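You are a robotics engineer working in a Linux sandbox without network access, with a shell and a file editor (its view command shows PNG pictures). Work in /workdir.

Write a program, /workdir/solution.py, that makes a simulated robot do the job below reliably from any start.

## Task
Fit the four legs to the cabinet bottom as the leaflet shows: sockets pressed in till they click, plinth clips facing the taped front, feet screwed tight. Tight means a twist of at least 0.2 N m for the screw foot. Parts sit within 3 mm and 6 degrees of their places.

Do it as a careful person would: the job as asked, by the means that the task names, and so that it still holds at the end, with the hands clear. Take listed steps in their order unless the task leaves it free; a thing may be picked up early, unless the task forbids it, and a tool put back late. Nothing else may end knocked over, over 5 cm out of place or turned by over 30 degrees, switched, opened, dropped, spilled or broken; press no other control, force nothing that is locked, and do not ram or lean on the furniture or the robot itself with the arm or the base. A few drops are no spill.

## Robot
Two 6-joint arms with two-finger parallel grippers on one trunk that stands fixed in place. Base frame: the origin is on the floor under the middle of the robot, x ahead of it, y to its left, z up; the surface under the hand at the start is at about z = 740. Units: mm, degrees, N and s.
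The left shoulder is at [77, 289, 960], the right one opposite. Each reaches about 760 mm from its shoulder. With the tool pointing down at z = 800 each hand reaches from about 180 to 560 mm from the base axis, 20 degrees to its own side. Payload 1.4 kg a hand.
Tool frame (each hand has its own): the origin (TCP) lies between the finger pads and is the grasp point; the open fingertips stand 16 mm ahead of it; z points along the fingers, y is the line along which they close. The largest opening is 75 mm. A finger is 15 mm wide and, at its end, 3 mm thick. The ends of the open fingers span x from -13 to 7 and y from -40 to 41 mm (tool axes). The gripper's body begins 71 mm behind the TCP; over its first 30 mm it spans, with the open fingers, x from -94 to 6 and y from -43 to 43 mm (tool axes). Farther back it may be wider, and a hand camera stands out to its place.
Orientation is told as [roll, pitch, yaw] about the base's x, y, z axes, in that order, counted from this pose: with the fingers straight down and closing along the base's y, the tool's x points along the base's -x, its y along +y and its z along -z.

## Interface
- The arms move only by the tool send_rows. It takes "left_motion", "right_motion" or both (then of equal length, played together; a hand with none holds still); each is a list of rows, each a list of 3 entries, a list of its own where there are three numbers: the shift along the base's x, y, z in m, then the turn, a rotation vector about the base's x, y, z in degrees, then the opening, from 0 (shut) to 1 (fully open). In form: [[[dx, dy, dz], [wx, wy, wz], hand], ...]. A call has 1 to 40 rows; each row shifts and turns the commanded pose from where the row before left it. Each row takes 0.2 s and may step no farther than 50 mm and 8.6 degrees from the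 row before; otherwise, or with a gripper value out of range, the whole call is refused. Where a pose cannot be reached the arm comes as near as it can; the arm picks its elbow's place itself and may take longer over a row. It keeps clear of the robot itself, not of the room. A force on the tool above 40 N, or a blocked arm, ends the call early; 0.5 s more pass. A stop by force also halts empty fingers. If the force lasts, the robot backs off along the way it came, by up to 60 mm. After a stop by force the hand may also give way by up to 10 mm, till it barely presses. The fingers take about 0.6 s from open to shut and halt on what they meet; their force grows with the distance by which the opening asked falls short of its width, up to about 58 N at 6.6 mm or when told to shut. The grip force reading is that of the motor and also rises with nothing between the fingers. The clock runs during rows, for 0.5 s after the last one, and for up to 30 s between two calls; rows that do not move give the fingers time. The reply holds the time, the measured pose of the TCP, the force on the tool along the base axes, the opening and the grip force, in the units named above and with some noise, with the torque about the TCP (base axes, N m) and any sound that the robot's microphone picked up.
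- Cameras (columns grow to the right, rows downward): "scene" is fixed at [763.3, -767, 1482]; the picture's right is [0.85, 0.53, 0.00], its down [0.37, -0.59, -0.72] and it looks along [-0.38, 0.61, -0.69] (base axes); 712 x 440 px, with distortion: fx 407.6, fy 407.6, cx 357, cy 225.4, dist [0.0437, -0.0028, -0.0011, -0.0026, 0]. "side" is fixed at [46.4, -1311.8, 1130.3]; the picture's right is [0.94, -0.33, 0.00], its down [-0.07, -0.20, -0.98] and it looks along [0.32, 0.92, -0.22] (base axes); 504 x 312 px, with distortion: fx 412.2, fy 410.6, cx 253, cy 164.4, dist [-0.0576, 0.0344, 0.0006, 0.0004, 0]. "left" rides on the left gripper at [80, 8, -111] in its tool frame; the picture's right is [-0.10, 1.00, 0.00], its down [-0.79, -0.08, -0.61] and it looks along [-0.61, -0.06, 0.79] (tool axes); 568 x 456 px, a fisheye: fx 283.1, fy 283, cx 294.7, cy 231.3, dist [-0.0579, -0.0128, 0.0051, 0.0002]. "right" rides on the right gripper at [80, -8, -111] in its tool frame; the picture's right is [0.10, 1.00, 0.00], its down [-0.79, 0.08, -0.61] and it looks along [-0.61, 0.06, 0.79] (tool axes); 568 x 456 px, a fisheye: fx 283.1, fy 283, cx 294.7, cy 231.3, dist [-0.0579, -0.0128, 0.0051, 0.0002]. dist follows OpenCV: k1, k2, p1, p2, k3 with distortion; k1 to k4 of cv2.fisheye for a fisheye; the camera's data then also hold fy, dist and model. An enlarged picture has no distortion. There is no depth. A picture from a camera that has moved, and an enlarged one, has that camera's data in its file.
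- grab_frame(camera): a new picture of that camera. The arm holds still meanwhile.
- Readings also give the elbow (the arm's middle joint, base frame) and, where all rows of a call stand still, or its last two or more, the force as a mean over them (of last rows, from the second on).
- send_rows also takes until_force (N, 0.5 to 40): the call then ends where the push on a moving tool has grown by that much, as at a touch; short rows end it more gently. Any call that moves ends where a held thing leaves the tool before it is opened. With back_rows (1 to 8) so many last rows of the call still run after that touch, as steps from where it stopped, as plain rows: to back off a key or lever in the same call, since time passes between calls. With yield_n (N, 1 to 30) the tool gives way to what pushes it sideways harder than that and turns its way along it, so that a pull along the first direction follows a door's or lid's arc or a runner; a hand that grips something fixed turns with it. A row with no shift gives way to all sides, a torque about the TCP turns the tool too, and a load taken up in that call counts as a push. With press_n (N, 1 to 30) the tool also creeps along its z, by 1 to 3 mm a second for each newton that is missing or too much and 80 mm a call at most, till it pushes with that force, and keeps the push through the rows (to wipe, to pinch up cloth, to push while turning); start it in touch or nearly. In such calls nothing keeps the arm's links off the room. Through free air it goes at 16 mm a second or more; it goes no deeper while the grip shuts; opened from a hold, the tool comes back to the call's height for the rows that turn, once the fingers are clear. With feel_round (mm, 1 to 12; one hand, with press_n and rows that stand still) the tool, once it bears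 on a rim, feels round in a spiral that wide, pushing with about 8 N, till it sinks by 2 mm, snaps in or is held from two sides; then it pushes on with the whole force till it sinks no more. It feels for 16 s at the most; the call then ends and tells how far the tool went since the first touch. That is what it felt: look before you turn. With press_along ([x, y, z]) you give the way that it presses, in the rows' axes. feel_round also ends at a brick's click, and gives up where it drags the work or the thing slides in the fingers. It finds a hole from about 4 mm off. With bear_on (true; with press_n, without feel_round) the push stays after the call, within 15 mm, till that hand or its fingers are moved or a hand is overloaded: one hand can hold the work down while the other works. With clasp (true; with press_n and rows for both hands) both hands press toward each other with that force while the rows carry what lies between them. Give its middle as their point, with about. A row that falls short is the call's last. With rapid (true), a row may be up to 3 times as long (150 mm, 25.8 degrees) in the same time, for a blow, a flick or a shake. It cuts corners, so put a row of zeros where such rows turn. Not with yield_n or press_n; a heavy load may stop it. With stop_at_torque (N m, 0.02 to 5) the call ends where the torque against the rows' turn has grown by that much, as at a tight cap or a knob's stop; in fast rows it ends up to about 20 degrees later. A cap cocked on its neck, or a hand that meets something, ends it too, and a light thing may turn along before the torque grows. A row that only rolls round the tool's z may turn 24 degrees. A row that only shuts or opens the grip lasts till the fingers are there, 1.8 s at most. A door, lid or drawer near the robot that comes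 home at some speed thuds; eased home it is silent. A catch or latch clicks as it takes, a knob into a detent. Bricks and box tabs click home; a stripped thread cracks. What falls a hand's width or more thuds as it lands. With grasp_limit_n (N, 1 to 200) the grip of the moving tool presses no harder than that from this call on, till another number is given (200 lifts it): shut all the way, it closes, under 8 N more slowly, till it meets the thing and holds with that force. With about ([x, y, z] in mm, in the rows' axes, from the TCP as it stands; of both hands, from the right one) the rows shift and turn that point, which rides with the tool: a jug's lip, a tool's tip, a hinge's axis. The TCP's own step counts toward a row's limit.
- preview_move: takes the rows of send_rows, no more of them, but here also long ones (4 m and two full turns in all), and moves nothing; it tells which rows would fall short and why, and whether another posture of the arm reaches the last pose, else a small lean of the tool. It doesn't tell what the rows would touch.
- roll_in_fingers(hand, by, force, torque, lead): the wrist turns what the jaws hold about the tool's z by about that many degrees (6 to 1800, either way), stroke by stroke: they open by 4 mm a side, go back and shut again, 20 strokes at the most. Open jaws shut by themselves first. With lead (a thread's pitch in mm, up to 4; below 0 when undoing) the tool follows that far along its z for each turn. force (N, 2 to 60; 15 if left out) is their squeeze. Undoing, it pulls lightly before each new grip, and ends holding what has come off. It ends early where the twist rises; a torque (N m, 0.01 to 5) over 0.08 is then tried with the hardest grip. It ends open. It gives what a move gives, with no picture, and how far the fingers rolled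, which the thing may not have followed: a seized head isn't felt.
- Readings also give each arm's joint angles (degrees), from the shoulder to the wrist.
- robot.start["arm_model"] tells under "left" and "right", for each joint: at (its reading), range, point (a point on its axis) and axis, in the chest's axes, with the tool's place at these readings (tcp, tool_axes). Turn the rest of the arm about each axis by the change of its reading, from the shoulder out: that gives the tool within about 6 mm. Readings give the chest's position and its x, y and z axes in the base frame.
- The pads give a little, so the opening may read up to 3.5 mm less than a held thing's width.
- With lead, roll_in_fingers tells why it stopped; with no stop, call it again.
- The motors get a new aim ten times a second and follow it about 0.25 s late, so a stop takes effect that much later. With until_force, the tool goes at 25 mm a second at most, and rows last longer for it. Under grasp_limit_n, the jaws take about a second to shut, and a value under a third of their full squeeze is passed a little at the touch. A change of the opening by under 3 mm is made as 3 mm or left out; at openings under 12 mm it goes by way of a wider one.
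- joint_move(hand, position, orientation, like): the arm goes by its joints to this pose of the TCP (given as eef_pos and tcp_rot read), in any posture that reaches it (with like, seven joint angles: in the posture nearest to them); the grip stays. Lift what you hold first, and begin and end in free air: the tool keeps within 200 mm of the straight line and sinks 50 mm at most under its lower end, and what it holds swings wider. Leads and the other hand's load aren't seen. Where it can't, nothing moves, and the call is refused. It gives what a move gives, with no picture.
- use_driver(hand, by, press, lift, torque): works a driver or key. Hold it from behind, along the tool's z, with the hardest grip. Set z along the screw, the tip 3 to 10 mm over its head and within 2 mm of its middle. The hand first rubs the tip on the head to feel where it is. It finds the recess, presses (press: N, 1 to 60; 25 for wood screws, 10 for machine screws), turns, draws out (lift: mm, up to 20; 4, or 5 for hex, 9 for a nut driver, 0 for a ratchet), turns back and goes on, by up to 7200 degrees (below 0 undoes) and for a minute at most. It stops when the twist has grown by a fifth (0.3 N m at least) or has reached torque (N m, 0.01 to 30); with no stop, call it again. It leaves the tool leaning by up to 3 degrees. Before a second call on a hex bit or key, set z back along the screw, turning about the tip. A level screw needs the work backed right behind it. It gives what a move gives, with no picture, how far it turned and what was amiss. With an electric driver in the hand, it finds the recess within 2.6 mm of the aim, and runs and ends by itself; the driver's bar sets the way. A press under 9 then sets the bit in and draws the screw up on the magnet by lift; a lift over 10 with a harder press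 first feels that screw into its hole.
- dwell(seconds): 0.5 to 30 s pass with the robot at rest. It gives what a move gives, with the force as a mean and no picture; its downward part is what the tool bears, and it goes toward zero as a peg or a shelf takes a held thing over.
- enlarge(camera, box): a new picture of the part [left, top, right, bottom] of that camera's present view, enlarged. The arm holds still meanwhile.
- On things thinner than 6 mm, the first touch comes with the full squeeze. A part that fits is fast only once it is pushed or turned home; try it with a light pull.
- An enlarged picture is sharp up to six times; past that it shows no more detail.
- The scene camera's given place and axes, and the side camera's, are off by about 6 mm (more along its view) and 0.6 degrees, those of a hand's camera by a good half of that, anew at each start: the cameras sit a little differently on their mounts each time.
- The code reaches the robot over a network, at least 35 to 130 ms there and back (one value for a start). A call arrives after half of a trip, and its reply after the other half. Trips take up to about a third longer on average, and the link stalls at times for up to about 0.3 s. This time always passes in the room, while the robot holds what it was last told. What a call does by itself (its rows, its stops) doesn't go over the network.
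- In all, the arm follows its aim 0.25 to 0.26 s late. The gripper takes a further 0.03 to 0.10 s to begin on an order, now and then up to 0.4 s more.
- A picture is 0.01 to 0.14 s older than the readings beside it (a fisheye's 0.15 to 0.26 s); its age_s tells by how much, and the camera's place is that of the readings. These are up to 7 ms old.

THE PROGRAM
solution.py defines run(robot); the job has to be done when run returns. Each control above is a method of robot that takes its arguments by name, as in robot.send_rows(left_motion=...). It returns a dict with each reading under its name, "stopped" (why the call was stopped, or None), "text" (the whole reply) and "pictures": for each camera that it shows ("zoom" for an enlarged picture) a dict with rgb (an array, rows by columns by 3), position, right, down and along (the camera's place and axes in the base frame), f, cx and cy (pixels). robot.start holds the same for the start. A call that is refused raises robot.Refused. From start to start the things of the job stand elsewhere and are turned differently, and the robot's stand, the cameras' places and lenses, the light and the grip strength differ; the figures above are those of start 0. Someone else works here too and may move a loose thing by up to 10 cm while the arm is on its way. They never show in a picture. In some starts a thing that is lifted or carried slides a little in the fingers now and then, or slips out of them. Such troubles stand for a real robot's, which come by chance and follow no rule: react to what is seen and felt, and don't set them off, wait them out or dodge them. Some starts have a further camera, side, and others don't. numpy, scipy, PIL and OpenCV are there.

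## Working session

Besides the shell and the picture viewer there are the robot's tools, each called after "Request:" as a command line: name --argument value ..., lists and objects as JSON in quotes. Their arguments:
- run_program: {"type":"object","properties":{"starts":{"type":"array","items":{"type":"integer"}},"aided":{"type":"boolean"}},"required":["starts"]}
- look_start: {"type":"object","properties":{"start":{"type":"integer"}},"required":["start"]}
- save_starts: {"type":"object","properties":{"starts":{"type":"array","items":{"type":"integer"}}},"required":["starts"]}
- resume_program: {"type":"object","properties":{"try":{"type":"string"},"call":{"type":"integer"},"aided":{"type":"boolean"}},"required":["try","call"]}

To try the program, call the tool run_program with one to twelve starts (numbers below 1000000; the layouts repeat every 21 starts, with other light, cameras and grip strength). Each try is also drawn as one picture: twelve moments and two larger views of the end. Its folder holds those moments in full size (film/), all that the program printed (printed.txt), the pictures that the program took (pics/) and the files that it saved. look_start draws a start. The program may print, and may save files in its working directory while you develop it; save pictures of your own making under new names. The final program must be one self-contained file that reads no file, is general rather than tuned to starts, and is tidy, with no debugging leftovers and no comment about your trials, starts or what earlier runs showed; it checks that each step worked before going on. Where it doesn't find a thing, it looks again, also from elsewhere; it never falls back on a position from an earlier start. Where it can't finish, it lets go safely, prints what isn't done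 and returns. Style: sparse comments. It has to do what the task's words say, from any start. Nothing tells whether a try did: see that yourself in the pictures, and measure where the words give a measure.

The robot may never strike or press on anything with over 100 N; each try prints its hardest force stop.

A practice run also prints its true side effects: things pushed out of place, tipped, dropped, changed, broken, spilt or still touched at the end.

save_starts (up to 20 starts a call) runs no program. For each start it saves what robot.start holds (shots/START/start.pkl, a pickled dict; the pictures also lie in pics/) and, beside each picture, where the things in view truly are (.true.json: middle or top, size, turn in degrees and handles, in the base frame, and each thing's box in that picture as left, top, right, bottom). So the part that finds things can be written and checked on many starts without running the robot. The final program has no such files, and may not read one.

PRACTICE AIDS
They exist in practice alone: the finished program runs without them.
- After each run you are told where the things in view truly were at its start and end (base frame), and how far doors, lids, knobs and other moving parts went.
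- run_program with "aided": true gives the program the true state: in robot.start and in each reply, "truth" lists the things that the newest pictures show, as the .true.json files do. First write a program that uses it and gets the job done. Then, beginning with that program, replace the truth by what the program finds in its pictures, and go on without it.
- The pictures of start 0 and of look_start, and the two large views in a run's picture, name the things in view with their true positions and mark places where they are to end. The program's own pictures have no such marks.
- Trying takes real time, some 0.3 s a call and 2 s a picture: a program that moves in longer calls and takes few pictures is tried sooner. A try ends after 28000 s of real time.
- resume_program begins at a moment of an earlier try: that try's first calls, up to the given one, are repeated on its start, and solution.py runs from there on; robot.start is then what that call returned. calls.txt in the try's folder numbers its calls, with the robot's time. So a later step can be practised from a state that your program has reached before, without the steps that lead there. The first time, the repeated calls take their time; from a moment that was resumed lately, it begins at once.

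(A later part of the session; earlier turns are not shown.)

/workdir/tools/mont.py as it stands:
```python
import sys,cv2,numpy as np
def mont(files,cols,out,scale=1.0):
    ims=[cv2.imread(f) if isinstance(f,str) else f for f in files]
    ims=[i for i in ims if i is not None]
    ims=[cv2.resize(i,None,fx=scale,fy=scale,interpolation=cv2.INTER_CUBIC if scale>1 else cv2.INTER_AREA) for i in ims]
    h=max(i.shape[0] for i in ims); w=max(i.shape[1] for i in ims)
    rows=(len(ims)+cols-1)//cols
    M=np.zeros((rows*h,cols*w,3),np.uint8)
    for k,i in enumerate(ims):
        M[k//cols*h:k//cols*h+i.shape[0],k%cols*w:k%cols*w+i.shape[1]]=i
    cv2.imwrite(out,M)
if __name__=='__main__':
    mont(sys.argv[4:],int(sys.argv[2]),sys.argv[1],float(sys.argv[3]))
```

View /workdir/v/a.png

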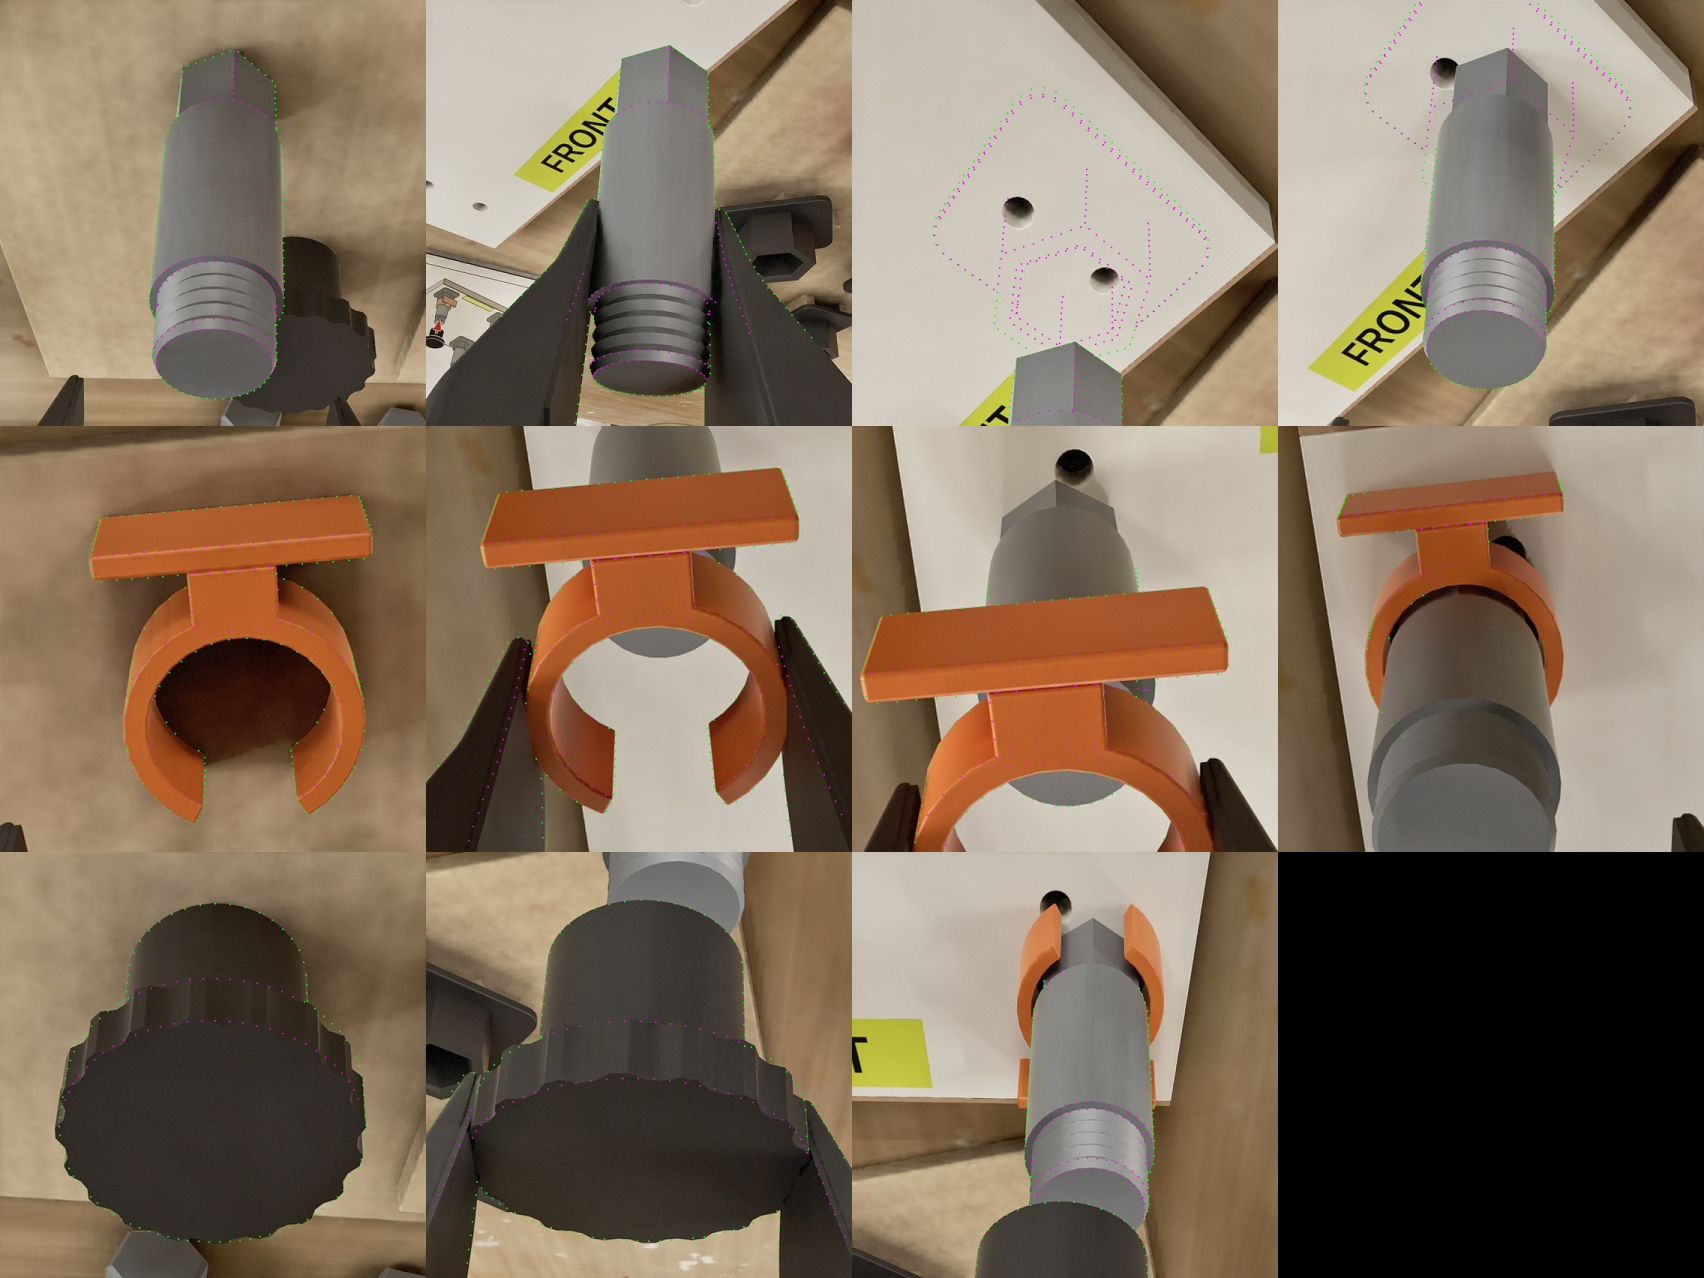

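```bash
cd /workdir && tail -1 runs/010_start0/calls.txt
```

```text
143 260.7 s send_rows
```

Request:
resume_program --try "010_start0" --call 143

```text
start 0: the program ran to its end; ended at 414 s after 89 calls; force stops 0; side effects: legs foot2 is still touched; picture: runs/012_start0/film.png
truly, at the start (base frame, mm): bottom panel middle [453.0, 1.0, 749.0], turned 175.0 degrees; leg tube middle [432.0, -347.0, 797.0], turned -41.0 degrees; leg tube middle [278.0, -217.0, 788.0], turned -80.0 degrees; leg tube middle [639.0, -334.0, 756.0], turned -91.0 degrees; leg tube middle [651.0, -264.0, 756.0], turned 79.0 degrees; plinth clip middle [359.0, 352.0, 759.0], turned -81.0 degrees; plinth clip middle [373.0, 258.0, 759.0], turned -81.0 degrees; leg socket middle [549.0, 382.0, 770.0], turned -81.0 degrees; leg socket middle [564.0, 288.0, 770.0], turned -81.0 degrees; leg socket middle [452.0, 367.0, 770.0], turned -81.0 degrees; leg socket middle [461.0, 257.0, 770.0], turned 50.0 degrees; screw foot middle [306.0, -317.0, 771.0], turned 141.0 degrees; screw foot middle [391.0, -449.0, 764.0], turned -176.0 degrees; screw foot middle [504.0, -322.0, 771.0], turned 105.0 degrees; screw foot middle [526.0, -501.0, 762.0], turned -140.0 degrees; socket board middle [469.0, 309.0, 750.0], turned -81.0 degrees
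truly, at the end (base frame, mm): bottom panel middle [453.0, 1.0, 749.0], turned 175.0 degrees; leg tube middle [369.0, 112.0, 810.0], turned -5.0 degrees; leg tube middle [278.0, -217.0, 788.0], turned -80.0 degrees; leg tube middle [639.0, -334.0, 756.0], turned -91.0 degrees; leg tube middle [651.0, -264.0, 756.0], turned 79.0 degrees; plinth clip middle [359.0, 352.0, 759.0], turned -81.0 degrees; plinth clip middle [370.0, 118.0, 795.0], turned 175.0 degrees; leg socket middle [553.0, 97.0, 767.0], turned 175.0 degrees; leg socket middle [564.0, 288.0, 770.0], turned -81.0 degrees; leg socket middle [369.0, 112.0, 767.0], turned 175.0 degrees; leg socket middle [461.0, 257.0, 770.0], turned 50.0 degrees; screw foot middle [306.0, -317.0, 771.0], turned 141.0 degrees; screw foot middle [391.0, -449.0, 764.0], turned -176.0 degrees; screw foot middle [369.0, 111.0, 878.0], turned -173.0 degrees; screw foot middle [526.0, -501.0, 762.0], turned -140.0 degrees; socket board middle [469.0, 309.0, 750.0], turned -81.0 degrees
```

```bash
cd /workdir && cat runs/012_start0/dev.txt | cut -c1-260; python3 tools/mont.py v/a.png 4 0.75 $(ls runs/012_start0/s*.jpg | grep -v -e see -e held); tail -1 runs/012_start0/calls.txt
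```

```text
seen 0.6280988289687205 [-1.62  1.47  1.01  0.14 -0.2   1.22]
[ 0.15 -0.53  0.22] 272.6
at [ 0.04  0.55  0.11  0.17 -0.03  0.07]
grip 30.6 [-0.06 -0.01 -0.52 -0.02 -0.2  -0.06] stops so far: 1
held 0.5847549763030013 [-0.5  -0.4   0.21  0.55 -0.18  0.74]
target 0.8043100862470544 [-0.66  0.23  0.76  0.05 -0.19  0.21]
[ 0.3  -0.1  -0.06] 291.5
hover t291.5 [-0.4   0.07 29.06  0.05  0.07  0.39] F [-0.88 -0.88 -1.48] [ 0.   -0.02  0.  ] w 30.6 
dn27 t292.9 [-0.25  0.47 24.76  0.14  0.11 -0.04] F [1.11 1.1  1.14] [ 0.07 -0.05  0.02] w 30.6 stops so far: 1
dn22 t294.2 [ 0.18  0.08 21.08  0.03 -0.07 -0.08] F [1.2  0.79 1.61] [-0.03  0.06  0.03] w 30.6 stops so far: 1
dn12 t296.2 [-0.21 -0.48  9.52 -0.18  0.   -0.15] F [0.65 0.19 0.87] [-0.01  0.01  0.  ] w 30.6 stops so far: 1
dn3 t298.0 [-0.05 -0.26  1.53 -0.17  0.01 -0.04] F [-1.92 -1.49  0.18] [-0.04  0.   -0.04] w 30.6 stops so far: 1
dn-2 t299.8 [ 0.04  0.3   0.61  0.03  0.01 -0.04] F [1.26 3.14 4.59] [-0.14  0.05 -0.05] w 30.6 stops so far: 1
F4 t301.5 [-1.11 -0.02  0.02  0.14  0.2   0.13] F [-1.45 -1.21  4.08] [-0.06  0.04 -0.02] w 30.6 stops so far: 1
F8 t303.3 [-1.64 -0.31 -0.87  0.1   0.29  0.15] F [-0.83 -0.56  8.98] [-0.05  0.01  0.  ] w 30.6 stops so far: 1
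F12 t305.0 [-2.48 -0.92 -2.06  0.05  0.38  0.29] F [ 0.65  1.5  12.6 ] [-0.04  0.04 -0.04] w 30.6 stops so far: 1
F16 t306.8 [-3.99 -1.8  -3.23 -0.15  0.73  0.38] F [ 0.21  0.99 16.52] [-0.06  0.02 -0.04] w 30.6 stops so far: 1
relax t308.5 [-1.12  0.74  0.28  0.35  0.13  0.37] F [-2.67 -3.99  0.7 ] [ 0.   -0.06 -0.01] w 30.6 
open [-0.04  0.04  0.1  -0.01 -0.01  0.05]
done 0.864204570621509 [ 0.11  0.38  1.27  0.13 -0.07 -1.41]
seen 0.8883446523064839 [ 2.14  2.06  0.57  0.14 -0.66 -0.39]
[ 0.26 -0.18 -0.69] 330.8
at [ 1.41 -0.23 -0.03  0.11 -0.1  -0.53]
grip 40.1 [-0.34 -0.01 -0.4  -0.    0.    0.09] stops so far: 1
held 0.9236643451392378 [ 0.13  0.78 -0.17  0.22 -0.67 -0.41]
target 0.46650184848664034 [ 0.91 -0.15  0.01 -0.    0.09 -0.02]
[ 0.2  -0.31 -0.39] 345.5
hover t345.5 [-0.43  0.08 77.39  0.14  0.25 -0.13] F [ 1.64 -1.08  1.12] [0.   0.06 0.01] w 40.1 
dn92 t347.0 [-0.05  0.45 68.14 -0.05 -0.22 -0.12] F [ 0.87 -0.4   1.14] [-0.01  0.02  0.03] w 40.1 stops so far: 1
dn82 t348.6 [-1.39 -0.24 56.76 -0.12  0.17 -0.01] F [-2.11  1.66  0.81] [-0.04  0.02  0.  ] w 40.1 stops so far: 1
dn76 t350.0 [-0.07  0.44 51.94  0.17 -0.15  0.05] F [ 0.54 -0.89  1.  ] [0.   0.05 0.04] w 40.1 stops so far: 1
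dn70 t351.3 [-0.48 -0.39 45.75 -0.16 -0.03 -0.17] F [-0.69 -0.05  1.17] [0.02 0.   0.  ] w 40.1 stops so far: 1
dn55 t353.1 [-1.02  0.59 29.62 -0.01 -0.01 -0.01] F [ 1.72 -1.    1.25] [0.01 0.02 0.01] w 40.1 stops so far: 1
dn40 t354.8 [-0.52  0.5  17.07 -0.25 -0.39  0.12] F [0.25 0.16 1.59] [0.01 0.06 0.01] w 40.1 stops so far: 1
dn24 t356.8 [-0.98  0.74  0.45 -0.29 -0.21 -0.41] F [-0.24  0.14  0.43] [ 0.05 -0.01  0.01] w 40.1 stops so far: 1
dn20 t358.1 [ 0.17 -0.13 -1.1  -0.39 -0.45  0.03] F [-1.26  0.75  1.95] [-0.06  0.04 -0.02] w 40.1 stops so far: 1
F4 t359.9 [ 0.14  0.13 -1.36 -0.34 -0.49  0.1 ] F [ 2.27 -2.03  5.01] [-0.12  0.11 -0.03] w 40.1 stops so far: 1
F8 t361.7 [-0.49 -0.27 -1.62 -0.52 -0.35  0.11] F [ 1.38 -0.48  9.7 ] [-0.18  0.11 -0.04] w 40.1 stops so far: 1
relax t363.4 [-0.05  0.27 -1.05 -0.54 -0.72  0.13] F [ 1.   -0.79  1.08] [-0.07  0.05 -0.02] w 40.1 
open [ 0.11  0.11  0.09  0.08 -0.11  0.  ]
done 0.8580473102159714 [-0.61 -0.02 -1.06 -0.83  0.47  0.09]
seen 0.6393287169071892 [-2.16  0.43  1.32 -0.42  0.3   0.  ]
[-0.19 -0.29  0.2 ] 391.8
at [ 0.84 -0.8  -0.28 -0.05 -0.21 -0.54]
grip 55.2 [ 0.1   0.11  0.    0.18 -0.    0.08] stops so far: 1
held 0.6844808452715155 [-0.2   1.04  0.17  0.1   0.4  -0.  ]
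target 0.5693929921669468 [-1.75  0.53  0.37  0.07  0.12 -0.21]
[ 0.23 -0.43  0.89] 407.9
hover t407.9 [-0.25  0.34 22.11  0.18 -0.04 79.9 ] F [-0.71 -0.78 -2.26] [ 0.01  0.03 -0.02] w 55.1 
dn95 t409.2 [ 0.51 -1.03 18.94 -0.31 -0.24 80.05] F [0.75 0.74 0.47] [-0.03  0.04  0.  ] w 55.1 stops so far: 1
dn91 t410.8 [-0.26 -1.23 15.54 -0.18 -0.07 80.15] F [1.19 1.11 2.9 ] [-0.12  0.03  0.  ] w 55.1 stops so far: 1
dn87 t412.4 [-0.43 -1.44 15.33 -0.15 -0.35 80.13] F [2.49 2.55 3.48] [-0.19  0.07  0.  ] w 55.1 stops so far: 1
F4 t414.1 [-0.89 -1.83 14.57 -0.17 -0.11 80.12] F [-0.43 -0.53  3.48] [ 0.   -0.02  0.02] w 55.1 stops so far: 1
232 414.1 s send_rows
```

View /workdir/v/a.png

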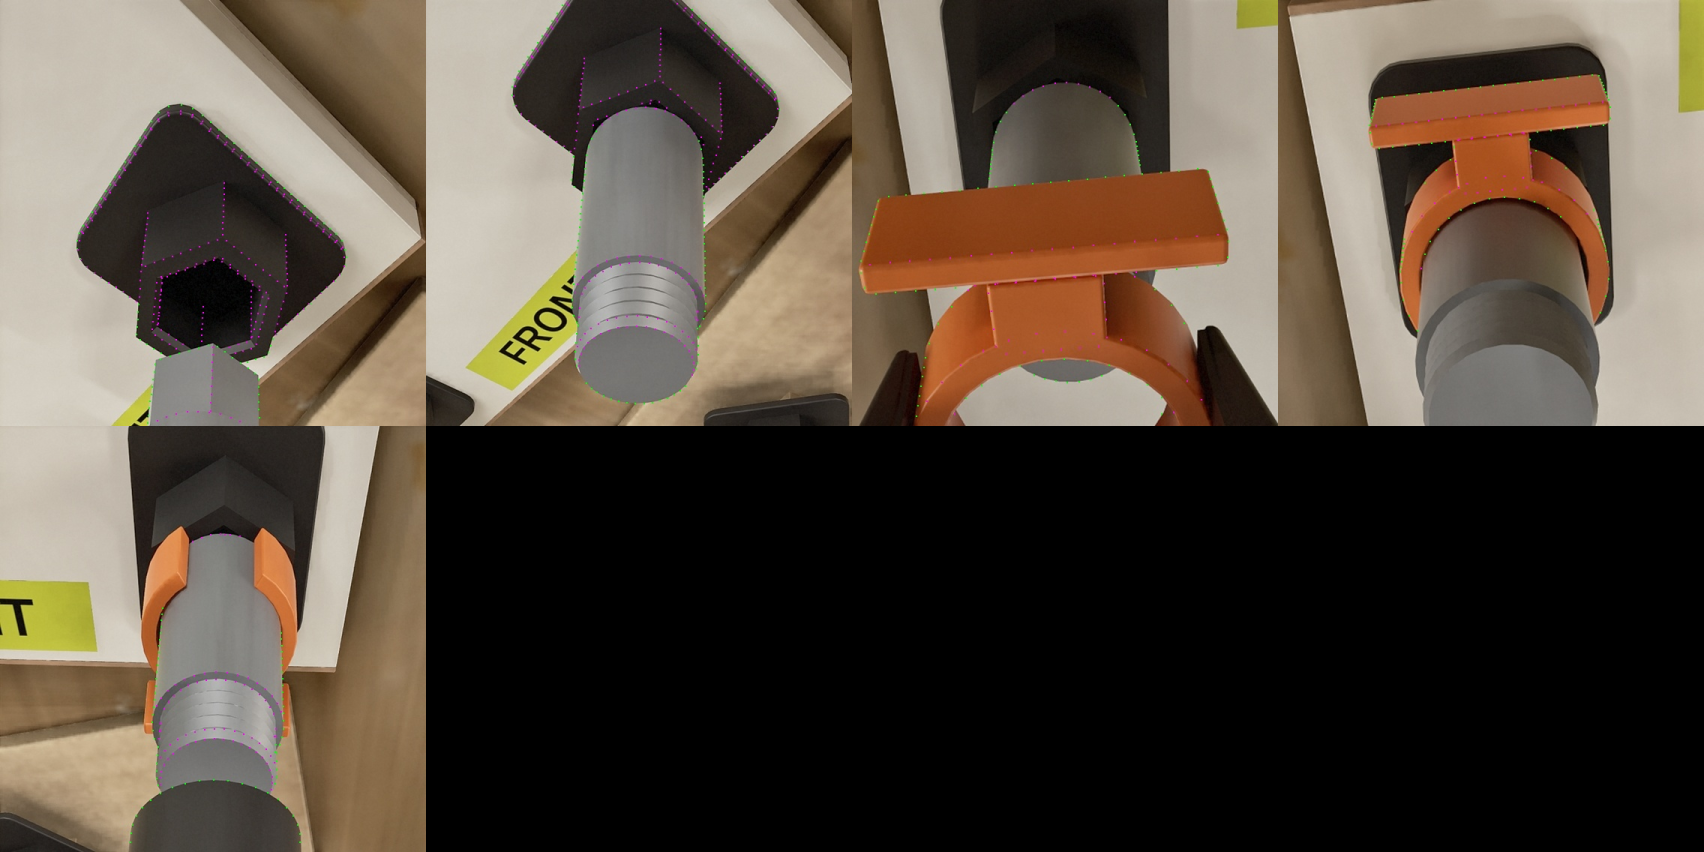

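```bash
cd /workdir && ls && cat mk.sh && wc -l src/* tools/*
```

```text
__pycache__
mk.sh
pics
runs
shots
solution.py
src
start0
tools
v
#!/bin/bash
cd /workdir; if [ -z "$1" ]; then cat src/[a-z]_*.py > solution.py; else cat src/[a-z]_*.py src/devlog.py src/$1.py > solution.py; fi; python3 -m py_compile solution.py
  106 src/a_base.py
  195 src/b_shapes.py
  240 src/c_vision.py
  386 src/d_arm.py
   35 src/devlog.py
   27 src/e1.py
   39 src/e2.py
   39 src/e3.py
   26 src/e4.py
   40 src/e5.py
   61 src/e6.py
   36 src/kin0.py
   46 tools/cal1.py
   28 tools/cal2.py
   25 tools/cal3.py
   37 tools/cal4.py
   38 tools/dev.py
   20 tools/f1.py
   24 tools/f2.py
    6 tools/f3.py
   23 tools/f4.py
   37 tools/f5.py
   18 tools/f6.py
   15 tools/j1.py
    7 tools/j2.py
   24 tools/lag.py
   13 tools/mont.py
   10 tools/p1.py
   14 tools/p2.py
   15 tools/recal.py
   39 tools/shapefit.py
   10 tools/t1.py
   26 tools/util.py
 1705 total
```

```bash
cd /workdir && cat src/a_base.py src/b_shapes.py
```

```text
"""Fits four legs to a cabinet bottom: sockets, tubes, plinth clips, then feet.

Both arms are first calibrated by looking at the panel. Parts are found by fitting their
shapes to the hand cameras' pictures; a small planner chooses grasps, and set-downs where a
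part has to change hands or be turned. Units: mm and radians; DEG marks degrees.
"""
import heapq
import itertools

import cv2
import numpy as np
from scipy.spatial import ConvexHull
from scipy.spatial.transform import Rotation

DEG = np.pi / 180
EX, EY, EZ = np.eye(3)
HANDS = ('left', 'right')
TABLE_Z = 740.0
BOARD_Z = TABLE_Z + 9
PANEL_Z = TABLE_Z + 18
LEGS = [(-92, -104), (92, -104), (-92, 104), (92, 104)]
TOOL_DOWN = np.diag([-1.0, 1.0, -1.0])


class Trouble(Exception):
    """A step did not work out as planned."""


# ---------------------------------------------------------------- poses

def norm(v):
    return float(np.linalg.norm(v))


def dot(a, b):
    return (a * b).sum(-1)


def unit(v):
    v = np.asarray(v, float)
    return v / (np.linalg.norm(v, axis=-1, keepdims=True) + 1e-12)


def wrap(angle, period=2 * np.pi):
    return (angle + period / 2) % period - period / 2


def rot(vector):
    return cv2.Rodrigues(np.array(vector, float))[0]


def rotvec(R):
    return Rotation.from_matrix(R).as_rotvec()


def frame(p=(0, 0, 0), R=None):
    M = np.eye(4)
    M[:3, 3] = p
    if R is not None:
        M[:3, :3] = R
    return M


def turn(axis, angle):
    return frame(R=rot(axis * angle))


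def level(x, y, z, yaw=0.0):
    return frame((x, y, z), rot(EZ * yaw))


def inv(M):
    return frame(-M[:3, :3].T @ M[:3, 3], M[:3, :3].T)


def apply(M, points):
    return np.asarray(points, float) @ M[:3, :3].T + M[:3, 3]


def nudge(M, step):
    """M shifted and turned about its own origin, in the outer frame's axes."""
    return frame(M[:3, 3] + step[:3], rot(step[3:]) @ M[:3, :3])


def offset(A, B):
    """The step that nudges A onto B."""
    return np.r_[B[:3, 3] - A[:3, 3], rotvec(B[:3, :3] @ A[:3, :3].T)]


def raised(M, dz):
    return frame(M[:3, 3] + EZ * dz, M[:3, :3])


def yaw_of(M):
    return float(np.arctan2(M[1, 0] - M[0, 1], M[0, 0] + M[1, 1]))


def lean_of(M):
    return float(np.arccos(np.clip(M[2, 2], -1, 1)))


def tool_pose(p, heading, tilt):
    """Fingers down, then leaned by tilt toward the heading, with the camera behind them."""
    return frame(p, rot(EZ * heading) @ rot(-EY * tilt) @ TOOL_DOWN)


# ---------------------------------------------------------------- shapes

def circle(r, z, n=40, phase=0.0):
    a = phase + np.arange(n) * 2 * np.pi / n
    return np.c_[r * np.cos(a), r * np.sin(a), np.full(n, float(z))]


def hexagon(across, z):
    """Two of the flats face along x."""
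    return circle(across / np.sqrt(3), z, 6, 30 * DEG)


def rounded(width, depth, r, z):
    points = []
    for k, (sx, sy) in enumerate(((1, 1), (-1, 1), (-1, -1), (1, -1))):
        for a in (k + np.linspace(0, 1, 5)) * np.pi / 2:
            points.append((sx * (width / 2 - r) + r * np.cos(a), sy * (depth / 2 - r) + r * np.sin(a), z))
    return np.array(points)


def rectangle(x0, x1, y0, y1, z):
    return np.array([(x0, y0, z), (x1, y0, z), (x1, y1, z), (x0, y1, z)], float)


def box(x0, x1, y0, y1, z0, z1):
    return np.r_[rectangle(x0, x1, y0, y1, z0), rectangle(x0, x1, y0, y1, z1)]


class Shape:
    """A union of convex pieces, with points sampled along the edges that show in pictures."""

    def __init__(self, colour=None, spacing=2.5):
        self.colour, self.spacing = colour, spacing
        self.pieces, self.samples = [], []

    def solid(self, *loops):
        self.pieces.append(np.vstack(loops))

    def edge(self, a, b, normal_a, normal_b, smooth=False):
        count = max(1, round(norm(b - a) / self.spacing))
        for t in (np.arange(count) + 0.5) / count:
            self.samples.append(np.r_[a + t * (b - a), unit(b - a), normal_a, normal_b, smooth])

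    def skin(self, loops, first=True, last=True):
        """Edges of the surface through these loops; first and last close it with flat caps."""
        loops = list(loops)
        if first:
            loops.insert(0, 0 * loops[0] + loops[0].mean(0))
        if last:
            loops.append(0 * loops[-1] + loops[-1].mean(0))
        L = np.array(loops)
        N = np.roll(L, -1, 1)
        normals = unit(np.cross(N[1:] - L[:-1], L[1:] - N[:-1]))
        for i, j in np.ndindex(normals.shape[:2]):
            bend = normals[i, j] @ normals[i, j - 1]
            if bend < 0.9999:
                self.edge(L[i, j], L[i + 1, j], normals[i, j - 1], normals[i, j], bend > 0.7)
            if i:
                self.edge(L[i, j], N[i, j], normals[i - 1, j], normals[i, j], normals[i - 1, j] @ normals[i, j] > 0.95)

    def done(self):
        planes, self.firsts = [], []
        for piece in self.pieces:
            self.firsts.append(sum(map(len, planes)))
            equations = ConvexHull(piece).equations
            planes.append(equations[np.unique(equations.round(4), axis=0, return_index=True)[1]])
        self.planes = np.vstack(planes)
        self.corners = np.vstack(self.pieces)
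        self.centre = (self.corners.min(0) + self.corners.max(0)) / 2
        self.radius = np.linalg.norm(self.corners - self.centre, axis=1).max()
        if self.samples:
            S = np.array(self.samples)
            S = S[self.distance(S[:, :3]) > -0.3]
            self.points, self.tangents, self.normal_a, self.normal_b = (S[:, i:i + 3] for i in (0, 3, 6, 9))
            self.smooth = S[:, 12] > 0
        return self

    def distance(self, points):
        """A lower bound of each point's distance to the shape; negative inside."""
        d = points @ self.planes[:, :3].T + self.planes[:, 3]
        return np.maximum.reduceat(d, self.firsts, axis=-1).min(-1)

    def hides(self, eye, points, grow=0.0):
        """Which of the sight lines from eye to the points run through the shape."""
        rays = points - eye
        out = np.zeros(len(points), bool)
        t = np.clip(rays @ (self.centre - eye) / (rays ** 2).sum(1), 0, 1)
        near = np.linalg.norm(eye + rays * t[:, None] - self.centre, axis=1) < self.radius + abs(grow)
        if near.any():
            slope = rays[near] @ self.planes[:, :3].T + 1e-12
            t = (grow - self.planes[:, :3] @ eye - self.planes[:, 3]) / slope
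            enter = np.maximum.reduceat(np.where(slope < 0, t, 0), self.firsts, axis=1)
            leave = np.minimum.reduceat(np.where(slope > 0, t, 1), self.firsts, axis=1)
            out[near] = (np.maximum(enter, 0) < np.minimum(leave, 1)).any(1)
        return out

    def filling(self, step):
        """Grid points inside the shape."""
        lo, hi = self.corners.min(0), self.corners.max(0)
        axes = [np.linspace(a + 1, b - 1, max(2, int((b - a) / step) + 1)) for a, b in zip(lo, hi)]
        grid = np.stack(np.meshgrid(*axes), -1).reshape(-1, 3)
        return grid[self.distance(grid) < 0]


def socket_shape():
    """Origin under the flange; the dowels lie along y."""
    s = Shape('black')
    plate = [rounded(52, 66, 7.8, 0), rounded(52, 66, 7.8, 2.8), rounded(51.2, 65.2, 7.4, 3.2)]
    s.solid(*plate)
    s.skin(plate)
    collar = [hexagon(38.1, 3.2), hexagon(38.1, 27), hexagon(29.8, 27), hexagon(26.8, 25.5), hexagon(26.8, 3.2)]
    s.skin(collar, False, False)
    for j in range(6):
        s.solid(*[loop[[j - 1, j]] for loop in collar])
    for y in (-16, 16):
        dowel = [circle(r, z, 16) + (0, y, 0) for r, z in ((2.8, -10), (3.8, -8.5), (3.8, 0))]
        s.solid(*dowel)
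        s.skin(dowel, True, False)
    return s.done()


def tube_shape():
    """Origin at the hexagonal end."""
    s = Shape('grey')
    spigot = [hexagon(23.4, 0), hexagon(26.1, 1.5), hexagon(26.1, 24.5)]
    s.solid(*spigot)
    s.skin(spigot, True, False)
    s.solid(circle(16, 24.5, 20), circle(16, 78, 20))
    s.solid(circle(14, 78, 20), circle(14, 96, 20))
    s.skin([circle(16, 24.5), circle(16, 78), circle(14.1, 78), circle(14.1, 94), circle(13.1, 96)])
    return s.done()


def foot_shape():
    """Origin at the mouth of the neck."""
    s = Shape('black')
    profile = [(18.7, 0), (18.7, 27), (27.8, 34), (28.6, 34), (28.6, 44)]
    for i in (0, 1, 3):
        s.solid(circle(*profile[i], 20), circle(*profile[i + 1], 20))
    s.skin([circle(r, z) for r, z in profile])
    return s.done()


def clip_shape():
    """Origin under the middle of the ring; the plate faces -y."""
    s = Shape('orange')
    wall = np.array([(16.7, 0), (20.7, 0), (20.7, 20), (16.7, 20)])
    loops = [np.c_[wall[:, 0] * np.cos(a), wall[:, 0] * np.sin(a), wall[:, 1]] for a in np.linspace(420, 120, 31) * DEG]
    s.skin(loops)
    for i in range(0, 30, 3):
        s.solid(loops[i], loops[i + 1], loops[i + 2], loops[i + 3])
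    for x, y0, y1 in ((7, -28, -18), (21.9, -31.9, -27.9)):
        s.solid(box(-x, x, y0, y1, 0, 20))
        s.skin([rectangle(-x, x, y0, y1, 0), rectangle(-x, x, y0, y1, 20)])
    return s.done()


def panel_shape():
    """Origin in the middle of the top; the tape lies toward -y."""
    s = Shape('white', 6.0)
    s.solid(box(-132, 132, -150, 150, -18, 0))
    top = rectangle(-132, 132, -149, 150, 0)
    for a, b in zip(top, np.roll(top, -1, 0)):
        outward = unit(np.cross(b - a, EZ))
        s.edge(a, b, EZ, outward)
        s.edge(a - 18 * EZ, b - 18 * EZ, outward, -EZ)
    holes = [circle(4, 0, 16) + (x, y + d, 0) for (x, y), d in itertools.product(LEGS, (-16, 16))]
    for loop in [rectangle(-50, 50, -144, -120, 0)] + holes:
        for a, b in zip(loop, np.roll(loop, -1, 0)):
            s.edge(a, b, EZ, unit(EZ - 0.01 * unit(np.cross(b - a, EZ))))
    return s.done()


def finger_shape(sides, gap=0.0):
    """Fingers in tool axes, with their pads this far apart."""
    s = Shape('black')
    sections = [(-74, -94, 4, 28), (-51.5, -94, 4.1, 23), (-35.1, -54.2, 3.1, 16.2), (-17.5, -33.7, 1, 8.9),
                (-7.5, -24.7, 0.5, 6.3), (5.5, -13.1, 0, 4.3), (13.5, -5.3, 0, 2.8)]
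    for side in sides:
        loops = [rectangle(x, 6, *sorted((side * (gap / 2 + inner), side * (gap / 2 + outer))), z)
                 for z, x, inner, outer in sections]
        for pair in zip(loops, loops[1:]):
            s.solid(*pair)
        s.skin(loops[2:], False, True)
    return s.done()


def palm_shape():
    s = Shape()
    s.solid(box(-96, 7, -45, 45, -87, -61))
    s.solid(box(-94, -70, -25, 25, -112, -87))
    s.solid(circle(31, -87, 12) - EX * 44, circle(31, -200, 12) - EX * 44)
    return s.done()
```

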